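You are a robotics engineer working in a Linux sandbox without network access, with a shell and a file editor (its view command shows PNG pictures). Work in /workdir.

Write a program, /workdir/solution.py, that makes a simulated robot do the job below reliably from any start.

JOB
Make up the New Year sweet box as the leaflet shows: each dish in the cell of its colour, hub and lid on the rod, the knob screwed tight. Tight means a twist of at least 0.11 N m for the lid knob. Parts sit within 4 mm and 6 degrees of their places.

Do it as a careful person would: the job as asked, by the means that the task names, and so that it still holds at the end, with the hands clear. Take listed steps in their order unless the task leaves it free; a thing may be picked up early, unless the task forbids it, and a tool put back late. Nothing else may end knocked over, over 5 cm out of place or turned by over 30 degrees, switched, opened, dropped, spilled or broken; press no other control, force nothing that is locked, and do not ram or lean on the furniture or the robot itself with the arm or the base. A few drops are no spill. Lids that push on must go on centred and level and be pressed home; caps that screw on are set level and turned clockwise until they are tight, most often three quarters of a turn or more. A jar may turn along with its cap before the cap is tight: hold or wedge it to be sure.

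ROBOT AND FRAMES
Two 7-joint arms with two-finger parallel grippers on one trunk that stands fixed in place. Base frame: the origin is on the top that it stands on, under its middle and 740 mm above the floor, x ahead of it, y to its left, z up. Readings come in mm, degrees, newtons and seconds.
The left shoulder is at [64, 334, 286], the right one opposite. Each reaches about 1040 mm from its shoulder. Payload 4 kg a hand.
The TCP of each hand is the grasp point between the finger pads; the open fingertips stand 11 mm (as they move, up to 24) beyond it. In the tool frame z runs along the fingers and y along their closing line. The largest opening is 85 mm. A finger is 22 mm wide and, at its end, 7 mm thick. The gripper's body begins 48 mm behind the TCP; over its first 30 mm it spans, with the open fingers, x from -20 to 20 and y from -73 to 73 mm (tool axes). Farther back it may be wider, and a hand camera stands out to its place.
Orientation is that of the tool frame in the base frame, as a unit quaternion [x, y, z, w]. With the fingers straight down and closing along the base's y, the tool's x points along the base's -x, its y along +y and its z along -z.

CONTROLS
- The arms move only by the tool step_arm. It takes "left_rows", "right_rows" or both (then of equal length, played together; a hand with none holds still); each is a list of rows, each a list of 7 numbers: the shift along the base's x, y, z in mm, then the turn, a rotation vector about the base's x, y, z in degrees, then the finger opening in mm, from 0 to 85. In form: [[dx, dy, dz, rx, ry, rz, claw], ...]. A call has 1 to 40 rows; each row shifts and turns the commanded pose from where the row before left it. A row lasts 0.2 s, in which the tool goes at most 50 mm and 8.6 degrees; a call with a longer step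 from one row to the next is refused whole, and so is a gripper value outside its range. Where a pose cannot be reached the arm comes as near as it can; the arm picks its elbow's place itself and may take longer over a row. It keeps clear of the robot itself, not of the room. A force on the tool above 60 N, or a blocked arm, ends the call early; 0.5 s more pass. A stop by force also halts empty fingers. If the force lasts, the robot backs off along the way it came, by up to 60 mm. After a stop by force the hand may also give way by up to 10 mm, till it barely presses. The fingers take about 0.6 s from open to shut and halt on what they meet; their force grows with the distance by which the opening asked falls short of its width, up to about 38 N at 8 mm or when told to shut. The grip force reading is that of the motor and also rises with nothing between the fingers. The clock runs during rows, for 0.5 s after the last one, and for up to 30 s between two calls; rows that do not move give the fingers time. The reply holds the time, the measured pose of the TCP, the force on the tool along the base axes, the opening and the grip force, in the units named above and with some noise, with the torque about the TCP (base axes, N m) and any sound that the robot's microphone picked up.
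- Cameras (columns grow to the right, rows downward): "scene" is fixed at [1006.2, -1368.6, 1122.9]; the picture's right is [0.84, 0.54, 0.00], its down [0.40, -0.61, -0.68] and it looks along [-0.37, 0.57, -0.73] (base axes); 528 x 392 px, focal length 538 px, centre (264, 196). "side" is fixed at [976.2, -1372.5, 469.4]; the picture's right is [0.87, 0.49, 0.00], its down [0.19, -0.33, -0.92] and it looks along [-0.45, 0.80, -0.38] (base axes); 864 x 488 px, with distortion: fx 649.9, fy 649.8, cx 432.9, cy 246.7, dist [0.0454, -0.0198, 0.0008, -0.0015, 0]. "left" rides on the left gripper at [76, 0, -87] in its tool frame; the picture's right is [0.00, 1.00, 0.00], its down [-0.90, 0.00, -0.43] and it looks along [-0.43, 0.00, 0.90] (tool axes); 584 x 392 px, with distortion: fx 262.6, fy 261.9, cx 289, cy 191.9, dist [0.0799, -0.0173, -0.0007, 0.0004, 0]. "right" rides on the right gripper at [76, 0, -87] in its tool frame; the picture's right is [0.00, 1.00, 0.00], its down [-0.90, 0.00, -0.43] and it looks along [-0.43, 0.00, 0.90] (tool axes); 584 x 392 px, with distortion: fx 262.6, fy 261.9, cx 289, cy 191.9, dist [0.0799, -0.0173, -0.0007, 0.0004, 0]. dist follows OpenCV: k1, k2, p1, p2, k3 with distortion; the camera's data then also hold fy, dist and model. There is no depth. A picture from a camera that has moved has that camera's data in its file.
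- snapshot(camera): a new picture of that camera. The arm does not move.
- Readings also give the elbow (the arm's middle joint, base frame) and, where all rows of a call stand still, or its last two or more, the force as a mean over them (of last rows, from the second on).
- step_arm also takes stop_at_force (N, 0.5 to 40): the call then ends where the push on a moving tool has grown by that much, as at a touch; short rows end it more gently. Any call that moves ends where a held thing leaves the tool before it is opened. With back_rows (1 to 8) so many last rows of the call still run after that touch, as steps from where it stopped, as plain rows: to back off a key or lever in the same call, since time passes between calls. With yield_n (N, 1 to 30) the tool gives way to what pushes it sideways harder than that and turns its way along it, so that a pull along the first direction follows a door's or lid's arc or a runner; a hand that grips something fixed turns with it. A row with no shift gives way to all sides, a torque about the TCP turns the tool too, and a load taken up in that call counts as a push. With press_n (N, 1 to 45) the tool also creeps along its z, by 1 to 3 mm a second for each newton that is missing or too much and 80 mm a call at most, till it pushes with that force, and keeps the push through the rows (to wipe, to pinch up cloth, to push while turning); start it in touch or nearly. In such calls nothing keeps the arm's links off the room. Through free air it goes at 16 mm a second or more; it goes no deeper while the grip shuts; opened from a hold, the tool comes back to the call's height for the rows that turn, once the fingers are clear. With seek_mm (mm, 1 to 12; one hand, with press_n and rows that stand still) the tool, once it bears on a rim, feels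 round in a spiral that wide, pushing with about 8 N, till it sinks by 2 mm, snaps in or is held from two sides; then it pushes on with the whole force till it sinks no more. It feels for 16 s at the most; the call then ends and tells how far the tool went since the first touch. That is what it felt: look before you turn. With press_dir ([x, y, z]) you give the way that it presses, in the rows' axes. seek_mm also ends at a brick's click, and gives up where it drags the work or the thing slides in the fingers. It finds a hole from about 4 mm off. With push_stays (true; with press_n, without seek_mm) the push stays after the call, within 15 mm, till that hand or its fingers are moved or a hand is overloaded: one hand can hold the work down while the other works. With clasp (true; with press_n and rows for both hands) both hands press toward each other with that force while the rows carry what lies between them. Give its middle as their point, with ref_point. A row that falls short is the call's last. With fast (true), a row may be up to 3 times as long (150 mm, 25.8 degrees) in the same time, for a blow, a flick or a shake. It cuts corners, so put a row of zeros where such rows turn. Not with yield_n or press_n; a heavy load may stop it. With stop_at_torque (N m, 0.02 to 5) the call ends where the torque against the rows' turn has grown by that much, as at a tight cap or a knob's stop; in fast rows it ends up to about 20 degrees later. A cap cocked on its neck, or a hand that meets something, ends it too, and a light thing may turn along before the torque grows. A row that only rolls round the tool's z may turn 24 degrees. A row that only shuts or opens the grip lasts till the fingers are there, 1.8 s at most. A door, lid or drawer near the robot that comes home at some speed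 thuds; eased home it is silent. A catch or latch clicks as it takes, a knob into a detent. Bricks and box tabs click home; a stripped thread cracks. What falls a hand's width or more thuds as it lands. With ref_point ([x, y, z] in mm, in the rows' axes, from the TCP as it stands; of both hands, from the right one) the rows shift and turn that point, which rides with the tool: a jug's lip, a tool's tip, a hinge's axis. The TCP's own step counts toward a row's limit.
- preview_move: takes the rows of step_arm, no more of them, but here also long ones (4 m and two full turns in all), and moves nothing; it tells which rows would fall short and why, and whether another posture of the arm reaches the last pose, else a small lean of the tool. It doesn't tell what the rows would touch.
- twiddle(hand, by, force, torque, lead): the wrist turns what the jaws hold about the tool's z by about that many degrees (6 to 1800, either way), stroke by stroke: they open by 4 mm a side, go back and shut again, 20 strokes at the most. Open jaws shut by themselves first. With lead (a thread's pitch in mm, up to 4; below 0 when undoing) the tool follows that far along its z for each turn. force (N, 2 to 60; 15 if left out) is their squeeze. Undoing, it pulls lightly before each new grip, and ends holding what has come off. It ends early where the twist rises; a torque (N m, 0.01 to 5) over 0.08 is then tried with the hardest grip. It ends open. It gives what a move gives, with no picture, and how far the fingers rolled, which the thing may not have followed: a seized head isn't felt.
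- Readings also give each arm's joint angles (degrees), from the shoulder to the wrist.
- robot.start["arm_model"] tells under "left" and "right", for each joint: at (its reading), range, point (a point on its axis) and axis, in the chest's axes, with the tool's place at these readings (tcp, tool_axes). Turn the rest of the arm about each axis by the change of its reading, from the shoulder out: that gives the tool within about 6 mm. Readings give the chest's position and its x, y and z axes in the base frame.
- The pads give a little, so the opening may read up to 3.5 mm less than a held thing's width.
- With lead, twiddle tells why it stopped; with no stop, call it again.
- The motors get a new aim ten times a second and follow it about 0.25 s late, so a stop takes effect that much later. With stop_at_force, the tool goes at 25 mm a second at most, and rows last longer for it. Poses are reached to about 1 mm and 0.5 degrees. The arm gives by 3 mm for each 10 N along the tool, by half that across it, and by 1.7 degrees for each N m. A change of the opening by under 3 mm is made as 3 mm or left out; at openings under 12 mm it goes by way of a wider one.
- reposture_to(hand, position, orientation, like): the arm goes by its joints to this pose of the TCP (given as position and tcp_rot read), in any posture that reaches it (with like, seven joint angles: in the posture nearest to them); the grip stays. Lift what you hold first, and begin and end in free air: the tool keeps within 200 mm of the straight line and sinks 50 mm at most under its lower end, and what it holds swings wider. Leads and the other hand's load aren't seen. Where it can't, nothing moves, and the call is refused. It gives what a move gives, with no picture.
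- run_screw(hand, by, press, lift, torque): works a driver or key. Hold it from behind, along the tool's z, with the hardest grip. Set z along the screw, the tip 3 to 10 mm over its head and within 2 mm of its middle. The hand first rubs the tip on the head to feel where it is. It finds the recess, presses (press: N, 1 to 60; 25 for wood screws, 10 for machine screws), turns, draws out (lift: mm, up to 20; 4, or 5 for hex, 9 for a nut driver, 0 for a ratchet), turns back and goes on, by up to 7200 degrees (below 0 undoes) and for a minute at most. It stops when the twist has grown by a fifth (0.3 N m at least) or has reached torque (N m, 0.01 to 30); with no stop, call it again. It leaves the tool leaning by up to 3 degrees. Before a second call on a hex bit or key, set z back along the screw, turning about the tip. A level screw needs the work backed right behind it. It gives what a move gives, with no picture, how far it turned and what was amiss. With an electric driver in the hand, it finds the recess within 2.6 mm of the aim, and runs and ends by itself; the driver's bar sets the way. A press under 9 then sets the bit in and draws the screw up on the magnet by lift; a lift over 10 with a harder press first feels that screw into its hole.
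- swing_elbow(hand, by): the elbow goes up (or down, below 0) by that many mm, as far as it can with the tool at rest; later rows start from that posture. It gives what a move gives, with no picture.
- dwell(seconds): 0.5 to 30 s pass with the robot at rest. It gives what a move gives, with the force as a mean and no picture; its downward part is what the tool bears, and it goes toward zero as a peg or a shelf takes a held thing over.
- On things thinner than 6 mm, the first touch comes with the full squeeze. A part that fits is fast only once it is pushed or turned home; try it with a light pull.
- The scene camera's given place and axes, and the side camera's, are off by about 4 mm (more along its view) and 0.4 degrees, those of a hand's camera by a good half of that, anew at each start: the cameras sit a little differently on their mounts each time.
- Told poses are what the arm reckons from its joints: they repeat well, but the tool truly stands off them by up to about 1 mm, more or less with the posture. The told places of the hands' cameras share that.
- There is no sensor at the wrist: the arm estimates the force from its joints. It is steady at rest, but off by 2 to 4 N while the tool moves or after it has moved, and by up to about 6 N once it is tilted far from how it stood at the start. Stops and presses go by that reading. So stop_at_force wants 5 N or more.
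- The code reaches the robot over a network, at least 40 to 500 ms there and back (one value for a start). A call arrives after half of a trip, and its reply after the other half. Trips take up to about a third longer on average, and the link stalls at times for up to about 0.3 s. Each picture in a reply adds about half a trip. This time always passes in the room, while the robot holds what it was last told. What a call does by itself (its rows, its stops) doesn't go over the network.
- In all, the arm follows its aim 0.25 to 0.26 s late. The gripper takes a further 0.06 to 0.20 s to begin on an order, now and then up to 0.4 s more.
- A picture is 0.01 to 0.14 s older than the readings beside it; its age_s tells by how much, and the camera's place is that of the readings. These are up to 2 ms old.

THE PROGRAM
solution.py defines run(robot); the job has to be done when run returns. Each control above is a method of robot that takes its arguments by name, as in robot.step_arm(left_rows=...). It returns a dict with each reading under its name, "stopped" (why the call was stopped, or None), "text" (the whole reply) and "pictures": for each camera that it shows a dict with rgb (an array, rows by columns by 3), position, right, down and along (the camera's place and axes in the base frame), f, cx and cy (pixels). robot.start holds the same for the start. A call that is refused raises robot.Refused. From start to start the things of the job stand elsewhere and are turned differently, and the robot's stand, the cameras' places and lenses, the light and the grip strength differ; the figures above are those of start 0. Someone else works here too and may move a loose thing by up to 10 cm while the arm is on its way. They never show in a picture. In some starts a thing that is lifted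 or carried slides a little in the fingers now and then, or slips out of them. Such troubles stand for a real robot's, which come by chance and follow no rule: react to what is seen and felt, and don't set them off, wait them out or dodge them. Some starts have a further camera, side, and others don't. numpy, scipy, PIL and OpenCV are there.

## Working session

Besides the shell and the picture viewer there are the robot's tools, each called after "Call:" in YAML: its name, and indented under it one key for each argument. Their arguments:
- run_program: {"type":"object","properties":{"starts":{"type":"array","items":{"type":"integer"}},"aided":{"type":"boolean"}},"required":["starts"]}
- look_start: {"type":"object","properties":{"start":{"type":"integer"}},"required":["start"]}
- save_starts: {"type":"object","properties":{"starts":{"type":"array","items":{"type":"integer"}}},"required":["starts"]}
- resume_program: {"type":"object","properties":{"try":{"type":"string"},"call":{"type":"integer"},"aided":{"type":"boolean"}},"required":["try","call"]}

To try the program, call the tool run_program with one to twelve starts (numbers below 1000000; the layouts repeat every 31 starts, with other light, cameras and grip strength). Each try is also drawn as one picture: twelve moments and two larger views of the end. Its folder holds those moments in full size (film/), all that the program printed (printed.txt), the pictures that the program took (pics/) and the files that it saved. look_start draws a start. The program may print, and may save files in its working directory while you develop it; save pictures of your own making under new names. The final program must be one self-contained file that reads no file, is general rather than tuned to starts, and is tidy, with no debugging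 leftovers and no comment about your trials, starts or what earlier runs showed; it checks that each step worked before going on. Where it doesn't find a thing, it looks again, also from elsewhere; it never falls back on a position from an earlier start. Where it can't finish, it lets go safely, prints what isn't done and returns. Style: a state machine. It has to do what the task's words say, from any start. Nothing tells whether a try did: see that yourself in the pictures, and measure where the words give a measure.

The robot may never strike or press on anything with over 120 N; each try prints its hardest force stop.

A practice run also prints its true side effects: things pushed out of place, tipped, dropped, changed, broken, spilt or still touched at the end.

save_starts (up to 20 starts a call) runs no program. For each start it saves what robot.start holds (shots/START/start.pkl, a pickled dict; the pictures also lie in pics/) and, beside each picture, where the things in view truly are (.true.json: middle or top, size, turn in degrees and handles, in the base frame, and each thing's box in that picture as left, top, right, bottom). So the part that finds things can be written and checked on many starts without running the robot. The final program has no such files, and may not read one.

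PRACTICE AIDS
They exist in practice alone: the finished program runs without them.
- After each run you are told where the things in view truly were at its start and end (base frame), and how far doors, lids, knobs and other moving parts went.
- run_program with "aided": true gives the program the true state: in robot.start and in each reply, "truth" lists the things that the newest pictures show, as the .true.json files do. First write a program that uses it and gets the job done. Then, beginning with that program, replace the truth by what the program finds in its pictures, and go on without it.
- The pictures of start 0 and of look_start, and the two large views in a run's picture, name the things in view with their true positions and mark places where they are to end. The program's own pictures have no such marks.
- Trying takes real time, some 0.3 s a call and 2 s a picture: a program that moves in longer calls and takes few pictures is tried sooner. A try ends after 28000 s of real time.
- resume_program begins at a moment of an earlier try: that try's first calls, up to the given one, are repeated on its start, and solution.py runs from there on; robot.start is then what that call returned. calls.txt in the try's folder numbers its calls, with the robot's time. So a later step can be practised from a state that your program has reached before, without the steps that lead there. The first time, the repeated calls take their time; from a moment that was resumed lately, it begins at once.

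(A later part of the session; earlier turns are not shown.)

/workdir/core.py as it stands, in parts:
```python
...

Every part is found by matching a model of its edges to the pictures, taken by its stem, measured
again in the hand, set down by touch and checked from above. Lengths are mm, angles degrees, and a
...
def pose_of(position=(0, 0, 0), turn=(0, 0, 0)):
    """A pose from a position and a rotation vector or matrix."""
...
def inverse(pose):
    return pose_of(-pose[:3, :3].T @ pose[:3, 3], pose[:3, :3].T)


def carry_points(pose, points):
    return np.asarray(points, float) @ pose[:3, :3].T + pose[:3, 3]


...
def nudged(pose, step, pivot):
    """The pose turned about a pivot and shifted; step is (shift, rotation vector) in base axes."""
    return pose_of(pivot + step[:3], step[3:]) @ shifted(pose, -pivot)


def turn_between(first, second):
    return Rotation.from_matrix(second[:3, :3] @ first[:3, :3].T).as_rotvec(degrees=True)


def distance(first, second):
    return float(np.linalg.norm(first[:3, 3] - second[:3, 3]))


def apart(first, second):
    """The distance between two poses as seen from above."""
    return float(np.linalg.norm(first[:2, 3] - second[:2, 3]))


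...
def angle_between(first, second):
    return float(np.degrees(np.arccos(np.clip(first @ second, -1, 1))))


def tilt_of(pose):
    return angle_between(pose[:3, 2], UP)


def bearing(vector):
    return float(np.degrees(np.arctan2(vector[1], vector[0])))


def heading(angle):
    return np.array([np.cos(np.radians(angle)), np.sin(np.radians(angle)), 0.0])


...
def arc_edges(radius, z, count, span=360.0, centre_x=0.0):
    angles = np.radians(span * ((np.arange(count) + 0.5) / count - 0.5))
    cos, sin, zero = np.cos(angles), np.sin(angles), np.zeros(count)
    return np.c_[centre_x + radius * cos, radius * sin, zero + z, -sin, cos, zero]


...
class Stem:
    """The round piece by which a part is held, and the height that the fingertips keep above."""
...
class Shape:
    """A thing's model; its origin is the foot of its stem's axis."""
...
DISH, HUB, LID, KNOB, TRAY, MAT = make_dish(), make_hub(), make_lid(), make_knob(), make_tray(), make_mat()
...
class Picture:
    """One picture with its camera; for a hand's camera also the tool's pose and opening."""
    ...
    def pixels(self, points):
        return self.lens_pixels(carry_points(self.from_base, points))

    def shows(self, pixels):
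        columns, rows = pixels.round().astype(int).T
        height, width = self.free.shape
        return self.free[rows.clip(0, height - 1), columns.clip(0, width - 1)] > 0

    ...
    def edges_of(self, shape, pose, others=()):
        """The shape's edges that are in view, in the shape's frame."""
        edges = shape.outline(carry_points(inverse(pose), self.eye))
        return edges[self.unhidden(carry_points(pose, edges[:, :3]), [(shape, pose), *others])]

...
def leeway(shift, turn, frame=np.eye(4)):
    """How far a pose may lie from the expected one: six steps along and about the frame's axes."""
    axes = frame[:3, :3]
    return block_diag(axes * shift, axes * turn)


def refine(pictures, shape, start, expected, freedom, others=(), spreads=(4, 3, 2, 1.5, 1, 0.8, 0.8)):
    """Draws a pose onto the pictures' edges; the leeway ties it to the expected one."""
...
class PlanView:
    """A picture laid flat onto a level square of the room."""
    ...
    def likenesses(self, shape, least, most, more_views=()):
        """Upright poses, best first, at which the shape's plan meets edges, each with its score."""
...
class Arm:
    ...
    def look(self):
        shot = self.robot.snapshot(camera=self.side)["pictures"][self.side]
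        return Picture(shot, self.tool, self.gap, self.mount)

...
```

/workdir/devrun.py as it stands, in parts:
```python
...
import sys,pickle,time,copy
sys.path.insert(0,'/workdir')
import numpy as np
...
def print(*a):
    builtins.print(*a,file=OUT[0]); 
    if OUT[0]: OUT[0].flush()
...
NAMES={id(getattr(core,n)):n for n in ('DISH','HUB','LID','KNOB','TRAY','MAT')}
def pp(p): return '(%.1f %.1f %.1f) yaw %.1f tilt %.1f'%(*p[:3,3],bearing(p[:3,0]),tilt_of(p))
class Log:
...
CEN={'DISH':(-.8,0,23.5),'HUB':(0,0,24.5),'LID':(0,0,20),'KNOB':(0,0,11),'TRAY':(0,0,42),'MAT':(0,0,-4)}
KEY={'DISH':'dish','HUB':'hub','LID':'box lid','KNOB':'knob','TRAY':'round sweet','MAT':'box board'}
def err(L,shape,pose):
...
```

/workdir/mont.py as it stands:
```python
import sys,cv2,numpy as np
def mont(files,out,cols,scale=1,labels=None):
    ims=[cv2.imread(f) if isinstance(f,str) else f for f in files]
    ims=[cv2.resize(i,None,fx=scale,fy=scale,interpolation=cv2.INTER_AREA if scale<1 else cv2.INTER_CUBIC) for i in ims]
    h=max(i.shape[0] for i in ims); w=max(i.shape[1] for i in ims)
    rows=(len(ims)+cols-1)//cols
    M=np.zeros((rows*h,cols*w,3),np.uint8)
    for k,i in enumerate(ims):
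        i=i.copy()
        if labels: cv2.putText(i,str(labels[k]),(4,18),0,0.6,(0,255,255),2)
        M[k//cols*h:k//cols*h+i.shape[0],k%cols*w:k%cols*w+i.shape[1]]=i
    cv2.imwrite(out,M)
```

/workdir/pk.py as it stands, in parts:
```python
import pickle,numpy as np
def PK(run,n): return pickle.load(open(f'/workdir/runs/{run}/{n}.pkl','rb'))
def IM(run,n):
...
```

```bash
cd /workdir; cat > ds.py <<'E'
"""datasets of logged fits"""
import pickle,sys,glob,os
sys.path.insert(0,'/workdir')
import numpy as np, core
from core import *
from mont import mont
SH=dict(DISH=DISH,HUB=HUB,LID=LID,KNOB=KNOB,TRAY=TRAY,MAT=MAT)
CEN={'DISH':(-.8,0,23.5),'HUB':(0,0,24.5),'LID':(0,0,20),'KNOB':(0,0,11),'TRAY':(0,0,42),'MAT':(0,0,-4)}
KEY={'DISH':'dish','HUB':'hub','LID':'box lid','KNOB':'knob','TRAY':'round sweet','MAT':'box board'}
class Run:
    def __init__(s,name):
        s.name=name; d='/workdir/runs/'+name
        s.start,s.log=pickle.load(open(d+'/log.pkl','rb')); s.fits,s.pics=pickle.load(open(d+'/fits.pkl','rb'))
        s.shots={}; s.calls={}; n=0
        for name,kw,r in s.log:
            if isinstance(r,tuple): continue
            n+=1; s.calls[n]=(name,kw,r)
            if name=='snapshot': s.shots[n]=list(r['pictures'].values())[0]
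    def pic(s,n):
        p=s.pics[n]; P=Picture(s.shots[n],p['tool'],p['gap'],p['mount']); P.n=n; return P
    def truth(s,n): return s.calls[n][2].get('truth') or []
def err(truth,name,pose):
    c=carry_points(pose,CEN[name]); ts=[t for t in (truth.values() if isinstance(truth,dict) else truth) if KEY[name] in t['name']]
    if not ts: return None,None
    t=min(ts,key=lambda t:np.linalg.norm(c-t['centre']))
    return c-t['centre'],t
def pp(p): return '(%.1f %.1f %.1f) yaw %.1f tilt %.1f'%(*p[:3,3],bearing(p[:3,0]),tilt_of(p))
def draw(P,items,scale=2,crop=None,others=(),gamma=.75,centre=None):
    im=cv2.resize(P.rgb.clip(0,255).astype(np.uint8)[...,::-1],None,fx=scale,fy=scale,interpolation=cv2.INTER_CUBIC)
    im=(255*(im/255.)**gamma).astype(np.uint8)
    allp=[]
    for k,(shape,pose) in enumerate(items):
        e=P.edges_of(shape,pose,others)
        if not len(e): continue
        px=(P.pixels(carry_points(pose,e[:,:3]))+.5)*scale-.5
        if k==0: allp=px
        for p in px: cv2.circle(im,(int(p[0]*16),int(p[1]*16)),20,[(0,255,0),(255,255,0),(255,0,255)][k%3],-1,cv2.LINE_AA,4)
    if centre is not None: allp=(P.pixels(np.array([centre]))+.5)*scale
    if crop and len(allp):
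        c=((allp.min(0)+allp.max(0))/2).astype(int)
        im=cv2.getRectSubPix(im,(crop,crop),(float(c[0]),float(c[1])))
    return im
E
python - <<'E'
from ds import *
ims=[]
for name,ns in (('013_start5',(337,378)),('013_start2',(340,))):
    R=Run(name)
    fs=[f for f in R.fits if f['who']=='measure_hold' and f['shape']=='KNOB']
    print([f['pics'] for f in fs])
    for n in ns if name.endswith('5') else fs[0]['pics']:
        a,b=[f for f in fs if f['pics']==[n]]
        P=R.pic(n); c=carry_points(a['pose'],(0,0,12))
        ims+=[draw(P,[],5,430,centre=c),draw(P,[(KNOB,a['pose'])],5,430,centre=c),draw(P,[(KNOB,b['pose'])],5,430,centre=c)]
mont(ims,'v/k1.png',3)
E
```

```text
[[337], [337], [340], [340], [342], [342], [348], [348], [350], [350], [353], [353], [378], [378], [381], [381]]
[[341], [341], [345], [345]]
```

View /workdir/v/k1.png

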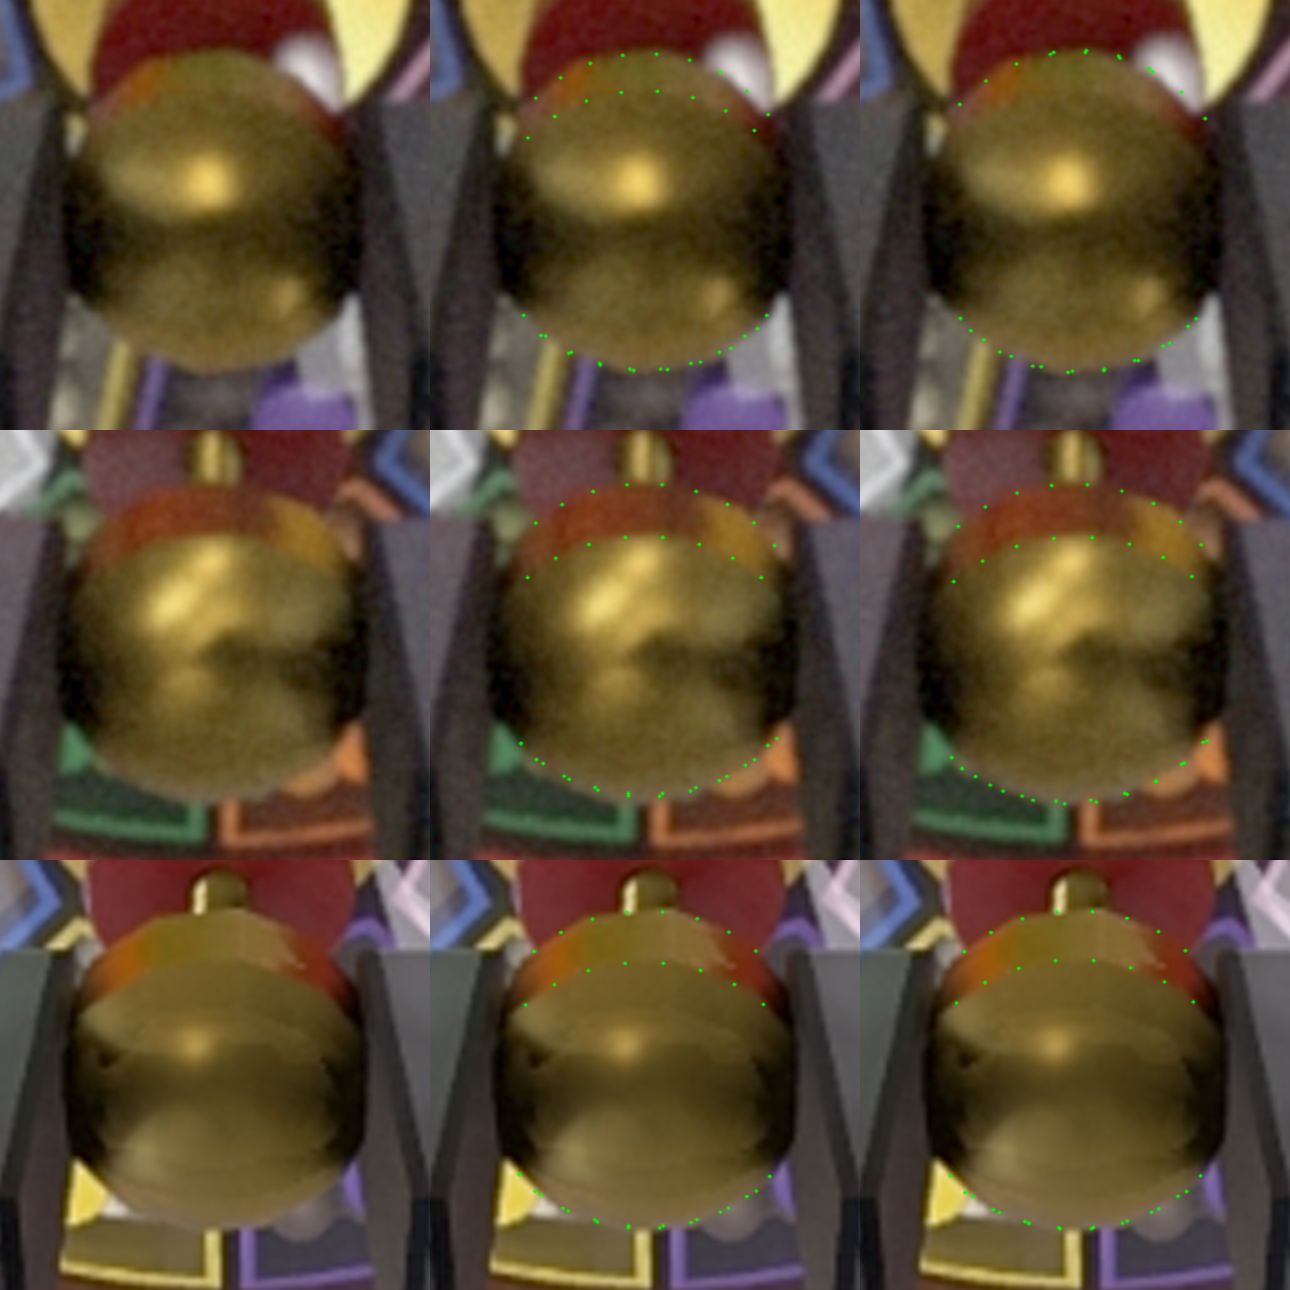

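```bash
cd /workdir; cat > drift.py <<'E'
from ds import *
import sys
def tool(r,h): return pose_of(r[h+'_position'],Rotation.from_quat(r[h+'_tcp_rot']).as_matrix())
for name in sys.argv[1:]:
    R=Run(name); print(name); known={}; held=None; line=''
    for n,(nm,kw,r) in R.calls.items():
        for t in r.get('truth') or []: known[t['name']]=t
        if nm=='step_arm':
            h='left' if 'left_rows' in kw else 'right'; T=tool(r,h); claw=kw[h+'_rows'][-1][6]
            if claw==0 and held is None:
                k=min((k for k in known if any(w in k for w in('dish','hub','box lid','knob'))),key=lambda k:np.linalg.norm(np.array(known[k]['centre'])-T[:3,3]-35*T[:3,2]))
                held=(k,carry_points(inverse(T),known[k]['centre'])); line='  %-8s #%d lean %.0f t%d:'%(k[:8],n,angle_between(T[:3,2],-UP),known[k]['tilt'])
            if claw>0 and held: print(line); held=None
        if nm=='snapshot' and held:
            t=[t for t in r['truth'] if t['name']==held[0]]
            if t:
                d=carry_points(inverse(T),t[0]['centre'])-held[1]
                line+=' [%.1f %.1f %.1f t%d]'%(*d,t[0]['tilt'])+('!!' if np.linalg.norm(d)>1.8 else '')
            else: line+=' [gone]'
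E
python drift.py 013_start2 013_start4 013_start5 013_start8
```

```text
013_start2
  centre h #49 lean 1 t0: [-0.3 -0.2 -0.0 t2] [-0.5 -0.5 0.7 t1]
  kumquat  #69 lean 10 t10: [0.5 -0.4 0.9 t1] [0.4 -0.6 -0.1 t0]
  green ra #90 lean 3 t10: [-0.8 -0.3 0.2 t1] [-0.2 0.1 -0.2 t0]
  melon se #113 lean 35 t9: [-0.0 -0.2 -0.4 t1] [0.1 -0.2 0.3 t1]
  red date #135 lean 1 t0: [0.3 0.7 0.1 t0] [0.8 0.6 -0.0 t0]
  haw cand #155 lean 8 t0: [0.3 -0.2 0.8 t0] [-0.2 -0.4 0.3 t0]
  dried pl #178 lean 1 t0: [0.1 -0.1 0.3 t1] [-0.3 0.4 -0.0 t0] [0.4 0.4 0.7 t0] [-0.2 0.6 -0.1 t0] [0.3 0.5 -0.0 t0] [-1.0 0.2 0.5 t3] [-0.6 0.3 0.1 t3]
  dried pl #217 lean 1 t0: [0.1 -0.2 0.7 t0] [0.8 0.0 -0.1 t0]
  lotus se #237 lean 0 t0: [0.2 0.3 0.6 t0] [-0.9 -0.5 -0.0 t0]
  peanut d #257 lean 6 t0: [-0.5 -0.4 0.6 t2] [-0.9 -0.2 -0.2 t0]
  sweet bo #283 lean 30 t0: [0.5 0.8 0.3 t0] [0.6 -0.2 0.2 t0]
  sweet bo #312 lean 0 t0: [-0.7 -0.6 -0.3 t0] [-0.5 -0.1 -0.0 t0]
  lid knob #338 lean 1 t0: [0.0 -0.3 -0.2 t0] [0.5 -0.2 0.0 t0]
013_start4
  centre h #45 lean 1 t1: [-0.1 0.1 -0.2 t1] [-0.5 0.2 -0.3 t1]
  kumquat  #67 lean 8 t0: [1.7 -0.9 0.9 t1]!! [1.2 -0.1 0.2 t1]
  green ra #87 lean 1 t0: [0.2 -0.7 -0.2 t0] [0.4 -0.4 0.2 t0]
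  melon se #107 lean 16 t0: [-1.1 0.3 0.5 t0] [-1.3 -0.3 0.2 t0]
  red date #130 lean 0 t0: [0.8 -0.5 0.8 t0] [1.4 -0.1 -0.1 t0]
  haw cand #153 lean 0 t0: [-0.7 0.3 0.3 t0] [-0.8 0.5 -0.1 t0]
013_start5
  centre h #47 lean 7 t0: [-0.2 0.3 0.7 t1] [-0.1 -0.1 0.3 t1]
  kumquat  #67 lean 0 t0: [0.0 1.3 0.3 t0] [0.4 0.8 0.1 t0]
  green ra #87 lean 16 t0: [-0.1 0.5 1.2 t0] [-0.1 0.2 0.2 t0]
  melon se #108 lean 11 t13: [0.4 -0.4 -0.4 t1] [0.3 0.2 -0.6 t0]
  red date #131 lean 6 t11: [-0.7 -0.3 -0.8 t1] [-0.6 -0.8 -0.5 t1]
  haw cand #154 lean 24 t0: [-0.0 0.3 -0.5 t0] [0.6 0.5 -0.4 t0]
  dried pl #174 lean 1 t0: [0.1 0.1 1.1 t0] [0.1 0.3 0.1 t0]
  lotus se #194 lean 24 t9: [0.4 0.2 0.0 t0]
  lotus se #215 lean 0 t0: [-0.1 0.5 0.0 t0] [0.2 1.7 -0.0 t0] [-0.4 1.0 0.7 t1] [-0.3 0.8 0.9 t1]
  lotus se #245 lean 1 t0: [0.3 -0.0 0.7 t2] [-0.1 0.3 0.4 t1] [-0.4 -0.0 0.4 t1] [-0.7 0.4 0.3 t0]
  peanut d #274 lean 8 t0: [-0.7 -0.5 -0.1 t0] [-1.1 -0.1 -0.1 t0]
  sweet bo #300 lean 0 t0: [0.5 -0.1 0.1 t0] [1.0 -0.3 0.0 t0]
  lid knob #334 lean 8 t0: [-0.4 0.3 0.3 t4] [-0.3 0.4 0.6 t22] [0.4 0.9 0.8 t22] [-0.5 0.2 0.0 t0] [-0.6 -0.1 -0.5 t0] [0.1 1.4 0.1 t10]
  lid knob #375 lean 1 t0: [0.0 0.1 -0.7 t0] [-0.5 -0.0 -0.3 t0]
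013_start8
  centre h #45 lean 1 t0: [-0.1 0.2 1.0 t1] [0.4 0.5 0.9 t1]
  kumquat  #65 lean 0 t0: [-0.4 -0.3 -0.0 t0] [-0.4 0.2 0.0 t0]
  green ra #88 lean 0 t0: [-0.4 0.1 0.5 t0] [-0.3 0.2 0.2 t0]
  melon se #111 lean 31 t9: [-0.4 0.0 -0.5 t1] [-0.0 0.6 -0.1 t1]
  red date #134 lean 0 t0: [0.3 0.2 -0.0 t0] [0.2 0.4 -0.0 t0]
  haw cand #157 lean 0 t0: [-0.0 0.8 0.7 t0] [0.3 0.7 0.3 t0]
  dried pl #180 lean 1 t0: [0.3 0.3 0.5 t1] [0.5 0.5 0.1 t0]
  lotus se #200 lean 1 t0: [-0.3 -0.3 -0.2 t1] [-0.5 -0.3 -0.1 t0]
  peanut d #223 lean 8 t0: [-0.0 -0.0 0.9 t0] [-0.3 -0.2 0.1 t0]
  sweet bo #248 lean 36 t0: [-0.5 0.9 -0.5 t1] [-0.3 -0.0 -0.4 t0]
```

```bash
cd /workdir; python - <<'E'
from ds import *
ims=[]
for name,ns in (('013_start5',(218,224)),('013_start2',(184,))):
    R=Run(name)
    fs=[f for f in R.fits if f['who']=='measure_hold']
    for n in ns:
        a,b=[f for f in fs if f['pics']==[n]]
        P=R.pic(n); c=carry_points(a['pose'],(0,0,25))
        ims+=[draw(P,[],3,520,centre=c),draw(P,[(DISH,a['pose'])],3,520,centre=c),draw(P,[(DISH,b['pose'])],3,520,centre=c)]
mont(ims,'v/k1.png',3)
E
```

```text
(no output)
```

View /workdir/v/k1.png

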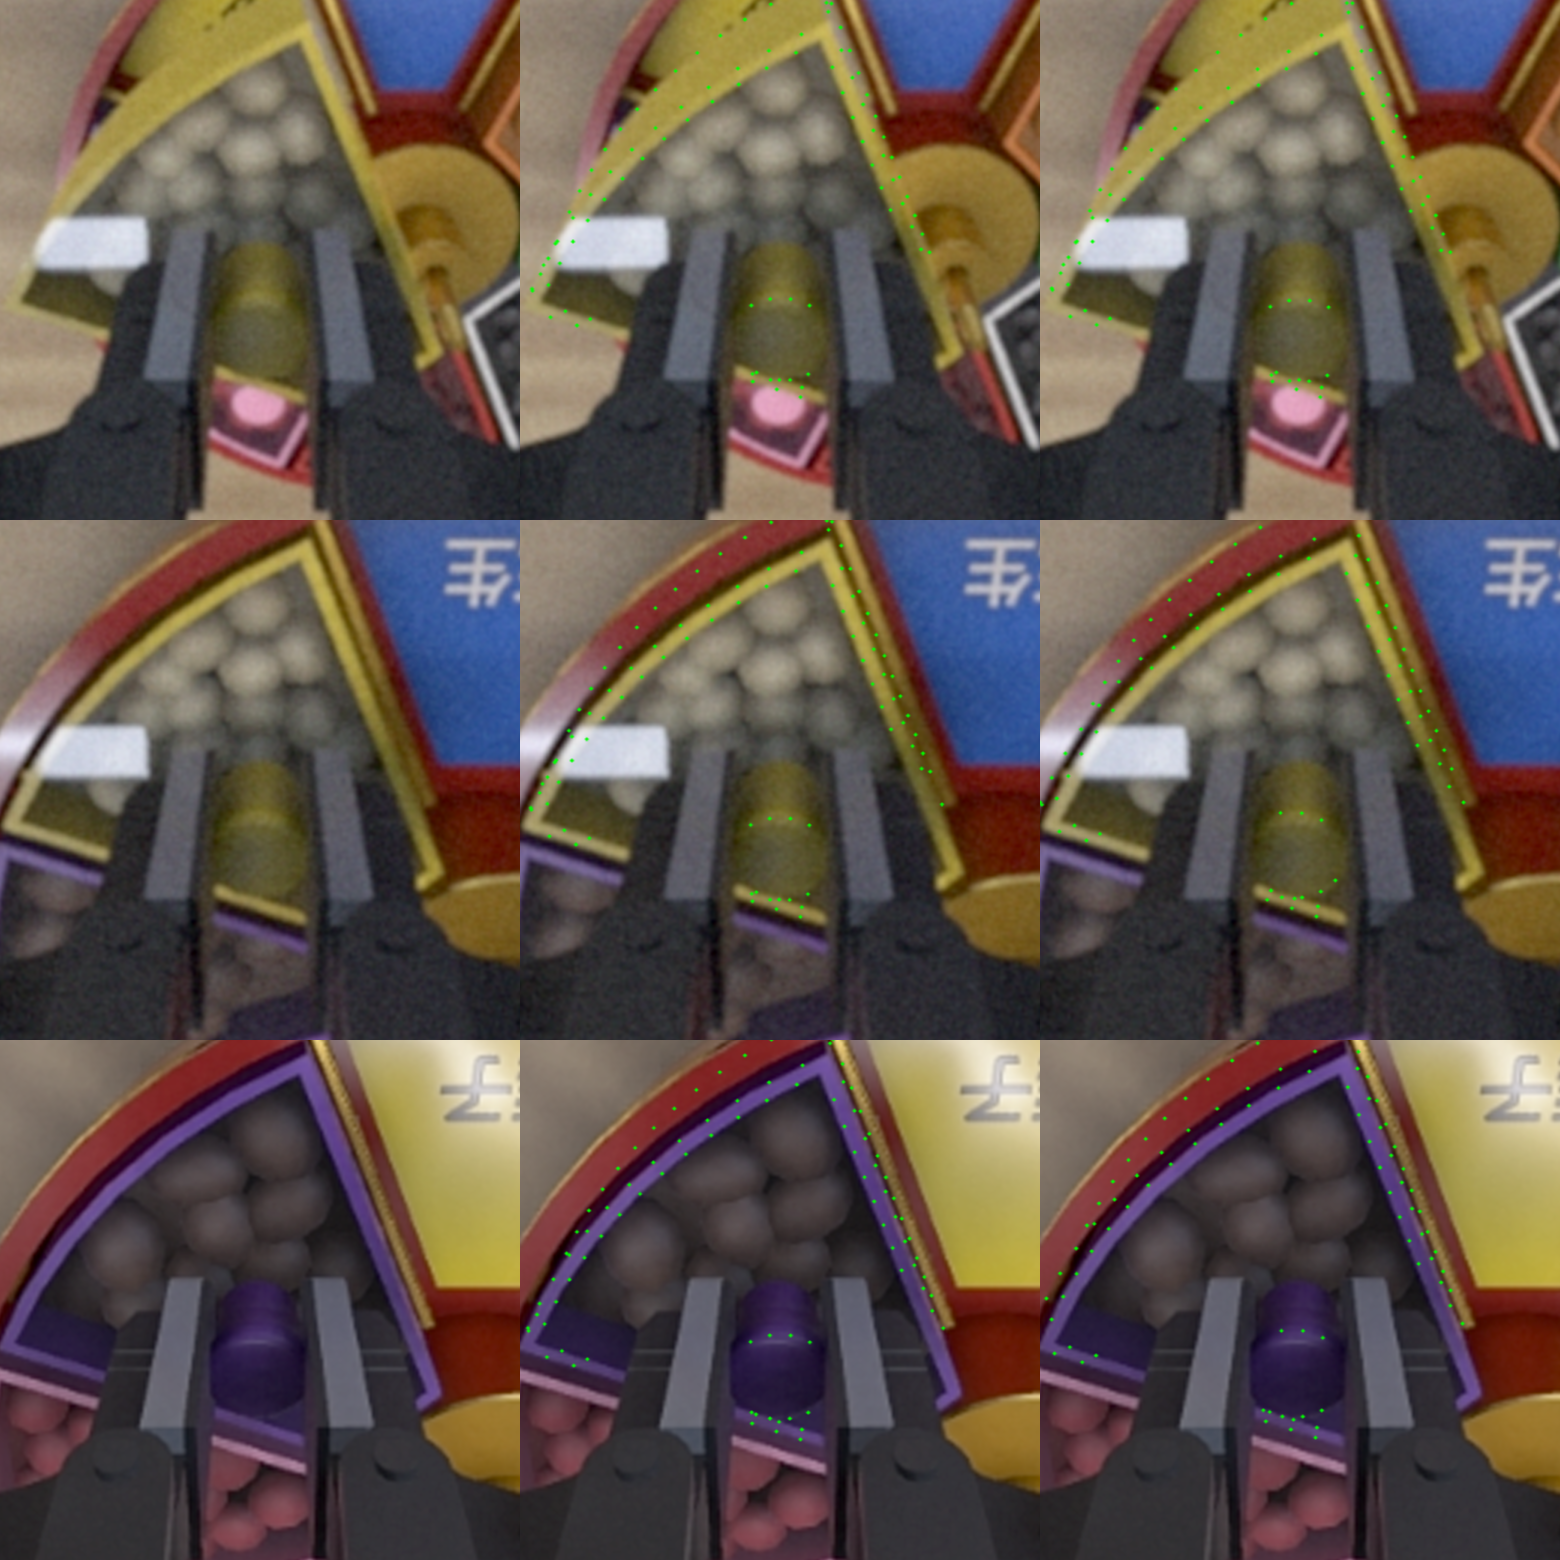

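```bash
cd /workdir; sed -n 384,390p runs/013_start8/verbose.txt | cut -c1-300; python - <<'E'
from ds import *
R=Run('013_start8'); ims=[]
c=np.array([379,-692,13.])
for n in R.pics:
    if n==0: continue
    P=R.pic(n); px=P.pixels(c[None])
    if P.shows(px)[0] and np.linalg.norm(P.eye-c)<330:
        d=np.linalg.norm(P.eye-c); print(n,round(d),end='; ')
        ims.append(draw(P,[],d/25,260,centre=c))
mont(ims[:20],'v/k1.png',5)
E
```

```text
      fit sits_well LID [264] (576.8 -604.6 41.9) yaw -0.2 tilt 0.1 q 0.74 n 155 m 0.68 moved 2.7/0.1 | true sweet  d [-0.1  0.4 -0.1] tilt 0
>> lid is in place
== locate knob (call 264, 470s, real 26)
   #266 477s step[25] r [361.5, -638.2, 117.4] gap 85.3 F [-1.7, -0.1, 0.0] q [-38, 25, 5, 116, 8, 29, -39] 
      sightings 0 
>> locate, knob: it is not where it was last seen
== recover knob (call 267, 477s, real 26)
58 284; 61 252; 114 325; 124 309; 137 294; 143 234; 147 277; 160 305; 267 202; 
```

View /workdir/v/k1.png

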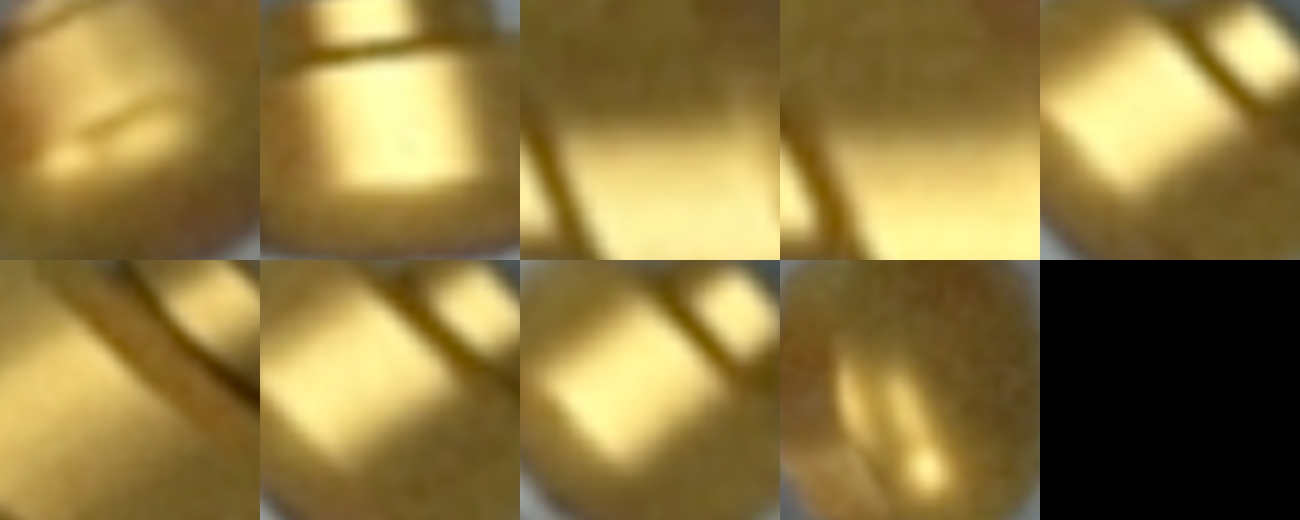

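```bash
cd /workdir; python - <<'E'
from ds import *
R=Run('013_start8'); ims=[]
c=np.array([379,-692,13.])
for n in R.pics:
    if n==0: continue
    P=R.pic(n); px=P.pixels(c[None])
    if P.shows(px)[0] and np.linalg.norm(P.eye-c)<330:
        d=np.linalg.norm(P.eye-c); print(n,round(d),(P.eye-c).round(),end='; ')
        ims.append(draw(P,[],carry_points(P.from_base,c)[2]/55,300,centre=c))
mont(ims[:20],'v/k1.png',5)
print([t for t in R.truth(267) if 'knob' in t['name']])
E
grep -h -A12 '"lid knob"' shots/29/pics/000_scene.true.json | tr -d ' \n'; echo; ls shots/29 shots/29/pics
```

```text
58 284 [ -5. 127. 254.]; 61 252 [ 64. 159. 184.]; 114 325 [201.  20. 255.]; 124 309 [201.  20. 234.]; 137 294 [149. 113. 227.]; 143 234 [149. 112. 141.]; 147 277 [149. 113. 205.]; 160 305 [129. 160. 225.]; 267 202 [ -0.   2. 202.]; [{'name': 'lid knob', 'centre': [379.0, -692.0, 13.0], 'size': [30.0, 30.0, 22.0], 'yaw': -4.0, 'tilt': 49, 'foot_top_z': [-9.0, 35.0]}]
{"time_s":0.0,"things":[{"name":"reddatedish","centre":[446.0,-497.0,32.0],"size":[68.0,73.0,47.0],"yaw":43.0,"tilt":0,"foot_top_z":[8.0,55.0],"box":[234,195,260,217]},{"name":"melonseeddish","centre":[169.0,-473.0,29.0],"size":[68.0,73.0,47.0],"yaw":52.0,"tilt":11,"foot_top_z":[-1.0,59.0],"box":[162,166,187,187]},{"name":"greenraisindish","centre":[448.0,-357.0,32.0],"size":[68.0,73.0,47.0],"yaw":48.0,"tilt":0,"foot_top_z":[8.0,55.0],"box":[259,172,283,191]},{"name":"kumquatdish","centre":[321.0,-636.0,28.0],"size":[68.0,73.0,47.0],"yaw":90.0,"tilt":10,"foot_top_z":[-3.0,60.0],"box":[169,209,199,235]},{"name":"peanutdish","centre":[311.0,-349.0,32.0],"size":[68.0,73.0,47.0],"yaw":-142.0,"tilt":0,"foot_top_z":[8.0,55.0],"box":[223,161,245,181]},{"name":"lotusseeddish","centre":[517.0,-426.0,32.0],"size":[68.0,73.0,47.0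],"yaw":35.0,"tilt":0,"foot_top_z":[8.0,55.0],"box":[268,190,293,212]},{"name":"driedplumdish","centre":[291.0,-522.0,32.0],"size":[68.0,73.0,47.0],"yaw":-43.0,"tilt":0,"foot_top_z":[8.0,55.0],"box":[185,186,211,208]},{"name":"hawcandydish","centre":[384.0,-247.0,32.0],"size":[68.0,73.0,47.0],"yaw":66.0,"tilt":0,"foot_top_z":[8.0,55.0],"box":[259,151,283,170]},{"name":"centrehub","centre":[378.0,-427.0,33.0],"size":[58.0,58.0,49.0],"yaw":-45.0,"tilt":0,"foot_top_z":[8.0,57.0],"box":[229,177,249,198]},{"name":"sweetboxlid","centre":[813.0,-750.0,28.0],"size":[214.0,214.0,40.0],"yaw":14.0,"tilt":0,"foot_top_z":[8.0,48.0],"box":[285,283,389,373]},{"name":"lidknob","centre":[422.0,-719.0,13.0],"size":[30.0,30.0,22.0],"yaw":125.0,"tilt":53,"foot_top_z":[-9.0,36.0],"box":[187,249,199,261]},{"name":"roundsweetbox","centre":[577.0,-605.0,50.0],"size":[214.0,214.0,84.0],"yaw":-45.0,"tilt":0,"foot_top_z":[8.0,92.0],"box":[227,213,313,279]},{"name":"sweetboxboard","centre":[552.0,-602.0,4.0],"size":[800.0,330.0,8.0],"yaw":-45.0,"tilt":0,"foot_top_z":[0.0,8.0],"box":[180,162,399,392]},{"name":"endboard","centre":[366.0,83.0,30.0],"size":[170.0,6.0,50.0],"yaw":-45.0,"tilt":0,"foot_top_z":[5.0,55.0],"box":[298,104,316,135]},{"name":"endboard","centre":[341.0,58.0,30.0],"size":[170.0,6.0,50.0],"yaw":-45.0,"tilt":0,"foot_top_z":[5.0,55.0],"box":[289,105,306,136]},{"name":"backboard","centre":[392.0,109.0,30.0],"size":[260.0,6.0,50.0],"yaw":-45.0,"tilt":0,"foot_top_z":[5.0,55.0],"box":[303,99,330,137]}]}
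shots/29:
pics
start.pkl

shots/29/pics:
000_left.json
000_left.png
000_left.true.json
000_right.json
000_right.png
000_right.true.json
000_scene.json
000_scene.png
000_scene.true.json
000_side.json
000_side.png
000_side.true.json
```

View /workdir/v/k1.png

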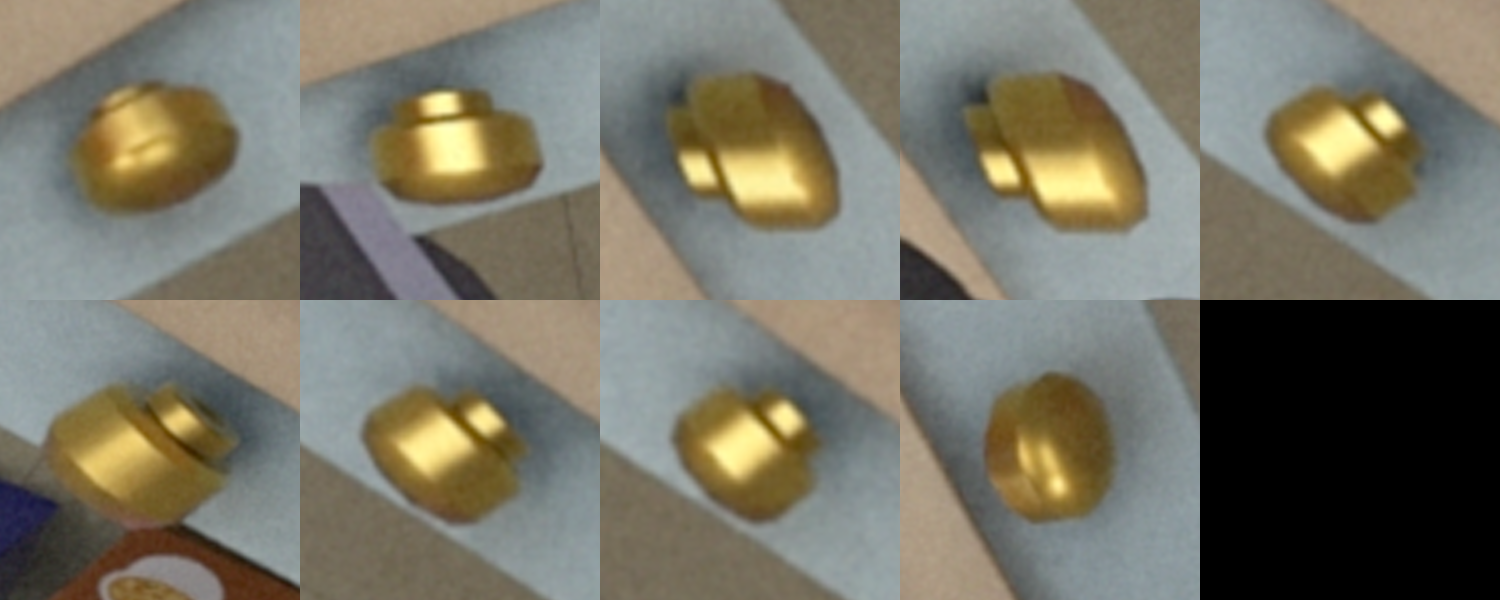

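```bash
cd /workdir; python - <<'E'
from ds import *
R=Run('013_start8'); 
c=np.array([379,-692,13.])
Ps=[R.pic(n) for n in (58,61,114,137,143,147,160,267)]
def mk(rc=9,zc=0,zb=6.9,zt=15.9,r=14.65,top=22.8,db=13,dr=15):
    edges = [arc_edges(r, zb, 28), arc_edges(r, zt, 28), arc_edges(rc,zc,18), arc_edges(rc,zb,18)]
    return Shape(np.vstack(edges), arc_edges(15, 12, 24), 15, 22, 16, rings=((0, r, zb, zt),(0,rc,zc,zb)), dome=(dr, db, top), stem=Stem(14.8, 7, 16, 3.5))
K=mk()
gs=[pose_of(c,50*heading(w))@pose_of(-11*UP) for w in range(0,360,30)]
m=fit(Ps,K,gs,leeway((4,4,4),(10,10,1)),tries=20); print(pp(m.pose),m.merit,carry_points(m.pose,(0,0,11)))
base=dict(rc=9,zc=0,zb=6.9,zt=15.9,r=14.65,top=22.8,db=13,dr=15)
for it in range(2):
  for k in base:
    res=[]
    for d in (-1,-.5,-.25,0,.25,.5,1):
        b=dict(base); b[k]+=d; mm=refine(Ps,mk(**b),m.pose,m.pose,leeway((1,1,1),(2,2,1)),spreads=(1.5,1,1,.8,.8)); res.append((round(mm.quality,3),b[k]))
    print(k,res); 
    if it==0 and k in('rc','zc'): base[k]=max(res)[1]
  break
K=mk(**base); m=fit(Ps,K,[m.pose],leeway((2,2,2),(3,3,1))); print(pp(m.pose),m.merit,carry_points(m.pose,(0,0,11)))
mont([draw(P,[(K,m.pose)],carry_points(P.from_base,c)[2]/45,330) for P in Ps],'v/k1.png',4)
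P=Ps[-1]
for rad in (12,13,14,15):
    S=Shape(arc_edges(rad,12,24),arc_edges(rad,12,24),15,22)
    print(rad,[(g[:2,3].round().tolist(),round(s,2)) for g,s in PlanView(P,c,145,16,2.5).likenesses(S,.1,4)])
E
```

```text
(386.3 -688.1 6.5) yaw -10.2 tilt 48.8 0.5722223234876767 [ 379.00212641 -692.06493626   13.71152532]
rc [(0.599, 8), (0.61, 8.5), (0.601, 8.75), (0.589, 9), (0.561, 9.25), (0.544, 9.5), (0.534, 10)]
zc [(0.534, -1), (0.568, -0.5), (0.592, -0.25), (0.61, 0), (0.622, 0.25), (0.627, 0.5), (0.596, 1)]
zb [(0.589, 5.9), (0.622, 6.4), (0.63, 6.65), (0.627, 6.9), (0.615, 7.15), (0.599, 7.4), (0.54, 7.9)]
zt [(0.574, 14.9), (0.595, 15.4), (0.613, 15.65), (0.627, 15.9), (0.632, 16.15), (0.62, 16.4), (0.592, 16.9)]
r [(0.576, 13.65), (0.635, 14.15), (0.642, 14.4), (0.627, 14.65), (0.59, 14.9), (0.558, 15.15), (0.509, 15.65)]
top [(0.599, 21.8), (0.618, 22.3), (0.628, 22.55), (0.627, 22.8), (0.622, 23.05), (0.613, 23.3), (0.603, 23.8)]
db [(0.605, 12), (0.619, 12.5), (0.627, 12.75), (0.627, 13), (0.632, 13.25), (0.625, 13.5), (0.629, 14)]
dr [(0.57, 14), (0.606, 14.5), (0.619, 14.75), (0.627, 15), (0.626, 15.25), (0.626, 15.5), (0.607, 16)]
(386.7 -687.8 6.4) yaw -11.6 tilt 50.3 0.6220848399836602 [ 379.26942002 -691.93482796   13.39180336]
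12 [([379.0, -690.0], 0.92), ([509.0, -580.0], 0.57), ([509.0, -620.0], 0.46), ([522.0, -602.0], 0.43)]
13 [([379.0, -692.0], 0.95), ([509.0, -580.0], 0.57), ([509.0, -620.0], 0.44), ([524.0, -600.0], 0.41)]
14 [([379.0, -692.0], 0.94), ([509.0, -577.0], 0.6), ([522.0, -602.0], 0.41), ([512.0, -620.0], 0.39)]
15 [([379.0, -692.0], 0.95), ([509.0, -580.0], 0.57), ([522.0, -644.0], 0.37), ([512.0, -622.0], 0.35)]
```

View /workdir/v/k1.png

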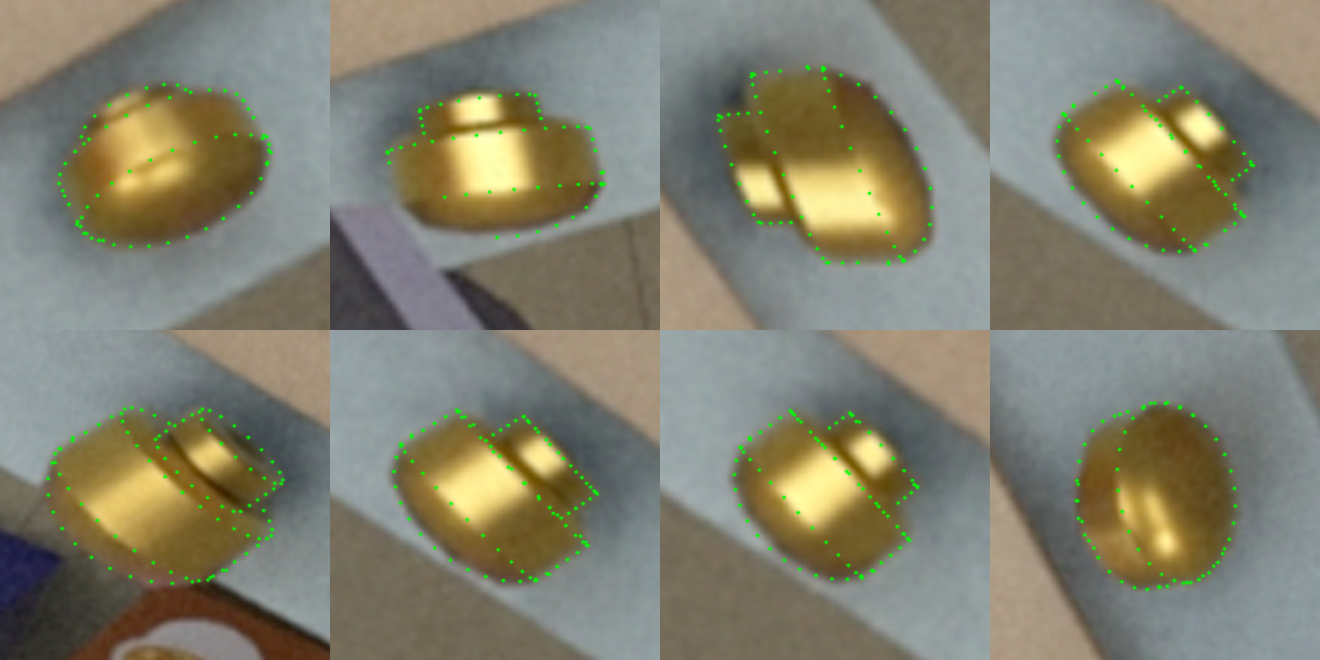

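```bash
cd /workdir; cat > e1.py <<'E'
from ds import *
import sys
for name in sys.argv[1:]:
    R=Run(name); fs=[f for f in R.fits if f['who']=='measure_hold'][::2]
    for f in fs:
        P=R.pic(f['pics'][0]); S=SH[f['shape']]; e=f['guesses'][0]
        d,t=err(f['truth'],f['shape'],e)
        if np.linalg.norm(d)>2: continue
        others=[(SH[a],b) for a,b in f['bodies'] if apart(e,b)<SH[a].radius+90]
        m=fit([P],S,[e],leeway((1,1,1.5),(.25,.25,2),e),others,tries=6)
        pinch=carry_points(e,S.stem.top*UP)
        gs=[nudged(e,np.r_[-sl*UP,sw*P.tool[:3,1]],pinch) for sl in (0,5) for sw in (0,-10,10,-20,20)]
        w=fit([P],S,gs,leeway((4,.7,4),(3,5,8),P.tool),others,tries=30)
        print(name[4:],f['pics'],f['shape'],'z%3.0f'%e[2,3],'old %.2f new %.2f n %d wide %+.2f'%(f['merit'],m.merit,m.count,w.merit-m.merit),'moved %.1f/%.1f'%(distance(w.pose,m.pose),np.linalg.norm(turn_between(w.pose,m.pose))),err(f['truth'],f['shape'],m.pose)[0].round(1),'!!' if w.merit-m.merit>.04 else '')
E
python e1.py 013_start2 013_start4 > /tmp/a & python e1.py 013_start5 013_start8 >/tmp/b; wait; cat /tmp/a /tmp/b | awk '{print}' | grep -E '!!|z 1[0-9] ' | head -70
```

```text
start2 [55] HUB z 14 old 0.56 new 0.56 n 68 wide +0.00 moved 0.2/0.3 [ 0.2 -0.1 -0.8] 
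start2 [76] DISH z 14 old 0.71 new 0.75 n 88 wide +0.01 moved 0.5/0.9 [ 0.   0.  -0.4] 
start2 [99] DISH z 14 old 0.64 new 0.75 n 63 wide +0.00 moved 0.1/0.2 [-0.5  0.2 -0.6] 
start2 [121] DISH z 14 old 0.77 new 0.77 n 60 wide +0.02 moved 0.4/0.7 [-0.3 -0.3  0.1] 
start2 [141] DISH z 14 old 0.67 new 0.74 n 66 wide +0.00 moved 0.0/0.1 [ 0.4  0.4 -0.3] 
start2 [164] DISH z 14 old 0.71 new 0.71 n 89 wide +0.03 moved 0.4/0.5 [ 0.3 -0.2 -0.7] 
start2 [184] DISH z 14 old 0.58 new 0.64 n 84 wide +0.02 moved 1.9/1.0 [0.2 1.1 0.3] 
start2 [189] DISH z 13 old 0.57 new 0.63 n 83 wide +0.08 moved 5.2/0.7 [-0.4 -0.  -0.7] !!
start2 [197] DISH z 16 old 0.65 new 0.63 n 82 wide +0.02 moved 2.1/2.5 [0.7 0.2 1.9] 
start2 [201] DISH z 72 old 0.51 new 0.51 n 87 wide +0.24 moved 3.1/3.4 [ 0.5 -0.4  1.6] !!
start2 [223] DISH z 13 old 0.60 new 0.67 n 78 wide +0.01 moved 1.7/0.8 [-0.1  0.3  0.1] 
start2 [243] DISH z 14 old 0.69 new 0.75 n 64 wide +0.00 moved 0.3/0.4 [ 0.3  0.6 -0.6] 
start2 [260] DISH z 99 old 0.58 new 0.58 n 92 wide +0.18 moved 1.3/2.1 [ 0.6 -0.1 -0.4] !!
start2 [266] DISH z 14 old 0.71 new 0.67 n 78 wide +0.04 moved 1.8/2.5 [ 0.   0.5 -0. ] 
start2 [341] KNOB z104 old 0.48 new 0.48 n 34 wide +0.05 moved 0.4/1.3 [-0.1 -0.3  0.4] !!
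start4 [53] HUB z 14 old 0.50 new 0.50 n 71 wide +0.05 moved 1.3/1.0 [ 0.8  0.9 -0.6] !!
start4 [73] DISH z 14 old 0.67 new 0.72 n 76 wide -0.01 moved 0.3/0.3 [ 0.7 -0.1  0.2] 
start4 [93] DISH z 15 old 0.73 new 0.75 n 71 wide +0.00 moved 0.3/0.8 [ 0.8 -0.   0.2] 
start4 [116] DISH z 14 old 0.65 new 0.76 n 72 wide +0.00 moved 0.2/0.3 [ 0.6  1.  -0.6] 
start4 [139] DISH z 14 old 0.66 new 0.76 n 63 wide -0.00 moved 0.0/0.1 [ 0.8  0.4 -0.2] 
start4 [160] DISH z 14 old 0.63 new 0.69 n 77 wide +0.01 moved 0.1/0.3 [-0.2  0.6 -0.5] 
start5 [53] HUB z 14 old 0.46 new 0.46 n 72 wide +0.04 moved 0.7/1.4 [1.3 1.4 0. ] !!
start5 [73] DISH z 14 old 0.54 new 0.62 n 66 wide +0.00 moved 1.4/1.9 [ 0.8  0.4 -0.2] 
start5 [94] DISH z 14 old 0.66 new 0.71 n 75 wide -0.00 moved 0.3/0.4 [ 1.   0.6 -0.4] 
start5 [111] DISH z100 old 0.64 new 0.64 n 93 wide +0.04 moved 0.4/0.9 [ 0.8  0.3 -0.2] !!
start5 [117] DISH z 14 old 0.58 new 0.59 n 92 wide +0.07 moved 2.2/2.3 [1.1 0.6 0. ] !!
start5 [140] DISH z 14 old 0.54 new 0.58 n 66 wide +0.01 moved 0.3/0.7 [ 0.1  0.9 -0.4] 
start5 [160] DISH z 14 old 0.61 new 0.69 n 69 wide -0.00 moved 0.2/0.3 [ 0.6  0.1 -1.2] 
start5 [180] DISH z 13 old 0.62 new 0.65 n 78 wide +0.01 moved 0.2/0.4 [ 0.5  0.3 -1.3] 
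start5 [224] DISH z 14 old 0.54 new 0.60 n 81 wide +0.09 moved 2.3/2.4 [-0.  -1.  -0.3] !!
start5 [248] DISH z100 old 0.55 new 0.55 n 95 wide +0.04 moved 0.8/1.2 [ 0.6 -0.6 -0.7] !!
start5 [254] DISH z 13 old 0.52 new 0.57 n 82 wide +0.08 moved 2.5/4.1 [ 0.1 -1.  -0.9] !!
start5 [256] DISH z 54 old 0.48 new 0.48 n 84 wide +0.21 moved 6.1/9.7 [ 1.1 -0.8  2.1] !!
start5 [260] DISH z 14 old 0.57 new 0.63 n 79 wide +0.05 moved 4.1/0.9 [-0.9 -1.1 -0.6] !!
start5 [283] DISH z 13 old 0.54 new 0.57 n 66 wide +0.01 moved 0.5/0.4 [ 1.4  0.4 -0.3] 
start5 [337] KNOB z104 old 0.45 new 0.45 n 35 wide +0.09 moved 3.2/20.8 [ 0.3  0.2 -0.7] !!
start5 [340] KNOB z 94 old 0.41 new 0.41 n 29 wide +0.06 moved 1.6/7.5 [1.2 1.  2.5] !!
start8 [48] HUB z105 old 0.55 new 0.55 n 71 wide +0.11 moved 0.8/1.2 [-0.8  0.1 -0.7] !!
start8 [73] DISH z 14 old 0.66 new 0.73 n 63 wide +0.01 moved 0.3/0.4 [ 0.3  0.9 -0.5] 
start8 [97] DISH z 14 old 0.56 new 0.62 n 80 wide +0.03 moved 0.8/0.9 [ 0.4 -0.3  0.4] 
start8 [120] DISH z 14 old 0.72 new 0.72 n 53 wide +0.03 moved 0.5/1.0 [ 0.6  0.5 -0.2] 
start8 [143] DISH z 14 old 0.62 new 0.71 n 79 wide -0.00 moved 0.0/0.1 [-0.6  0.1 -0.5] 
start8 [166] DISH z 14 old 0.65 new 0.64 n 72 wide +0.03 moved 0.3/0.8 [-0.5 -0.4 -0.7] 
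start8 [186] DISH z 14 old 0.60 new 0.67 n 81 wide +0.04 moved 0.2/0.7 [-0.5 -0.2 -0.4] 
start8 [209] DISH z 14 old 0.65 new 0.72 n 61 wide +0.01 moved 0.2/0.5 [-0.3  0.3 -0.9] 
start8 [230] DISH z 14 old 0.65 new 0.64 n 68 wide +0.00 moved 0.4/0.8 [-0.1  0.2 -0.1] 
```

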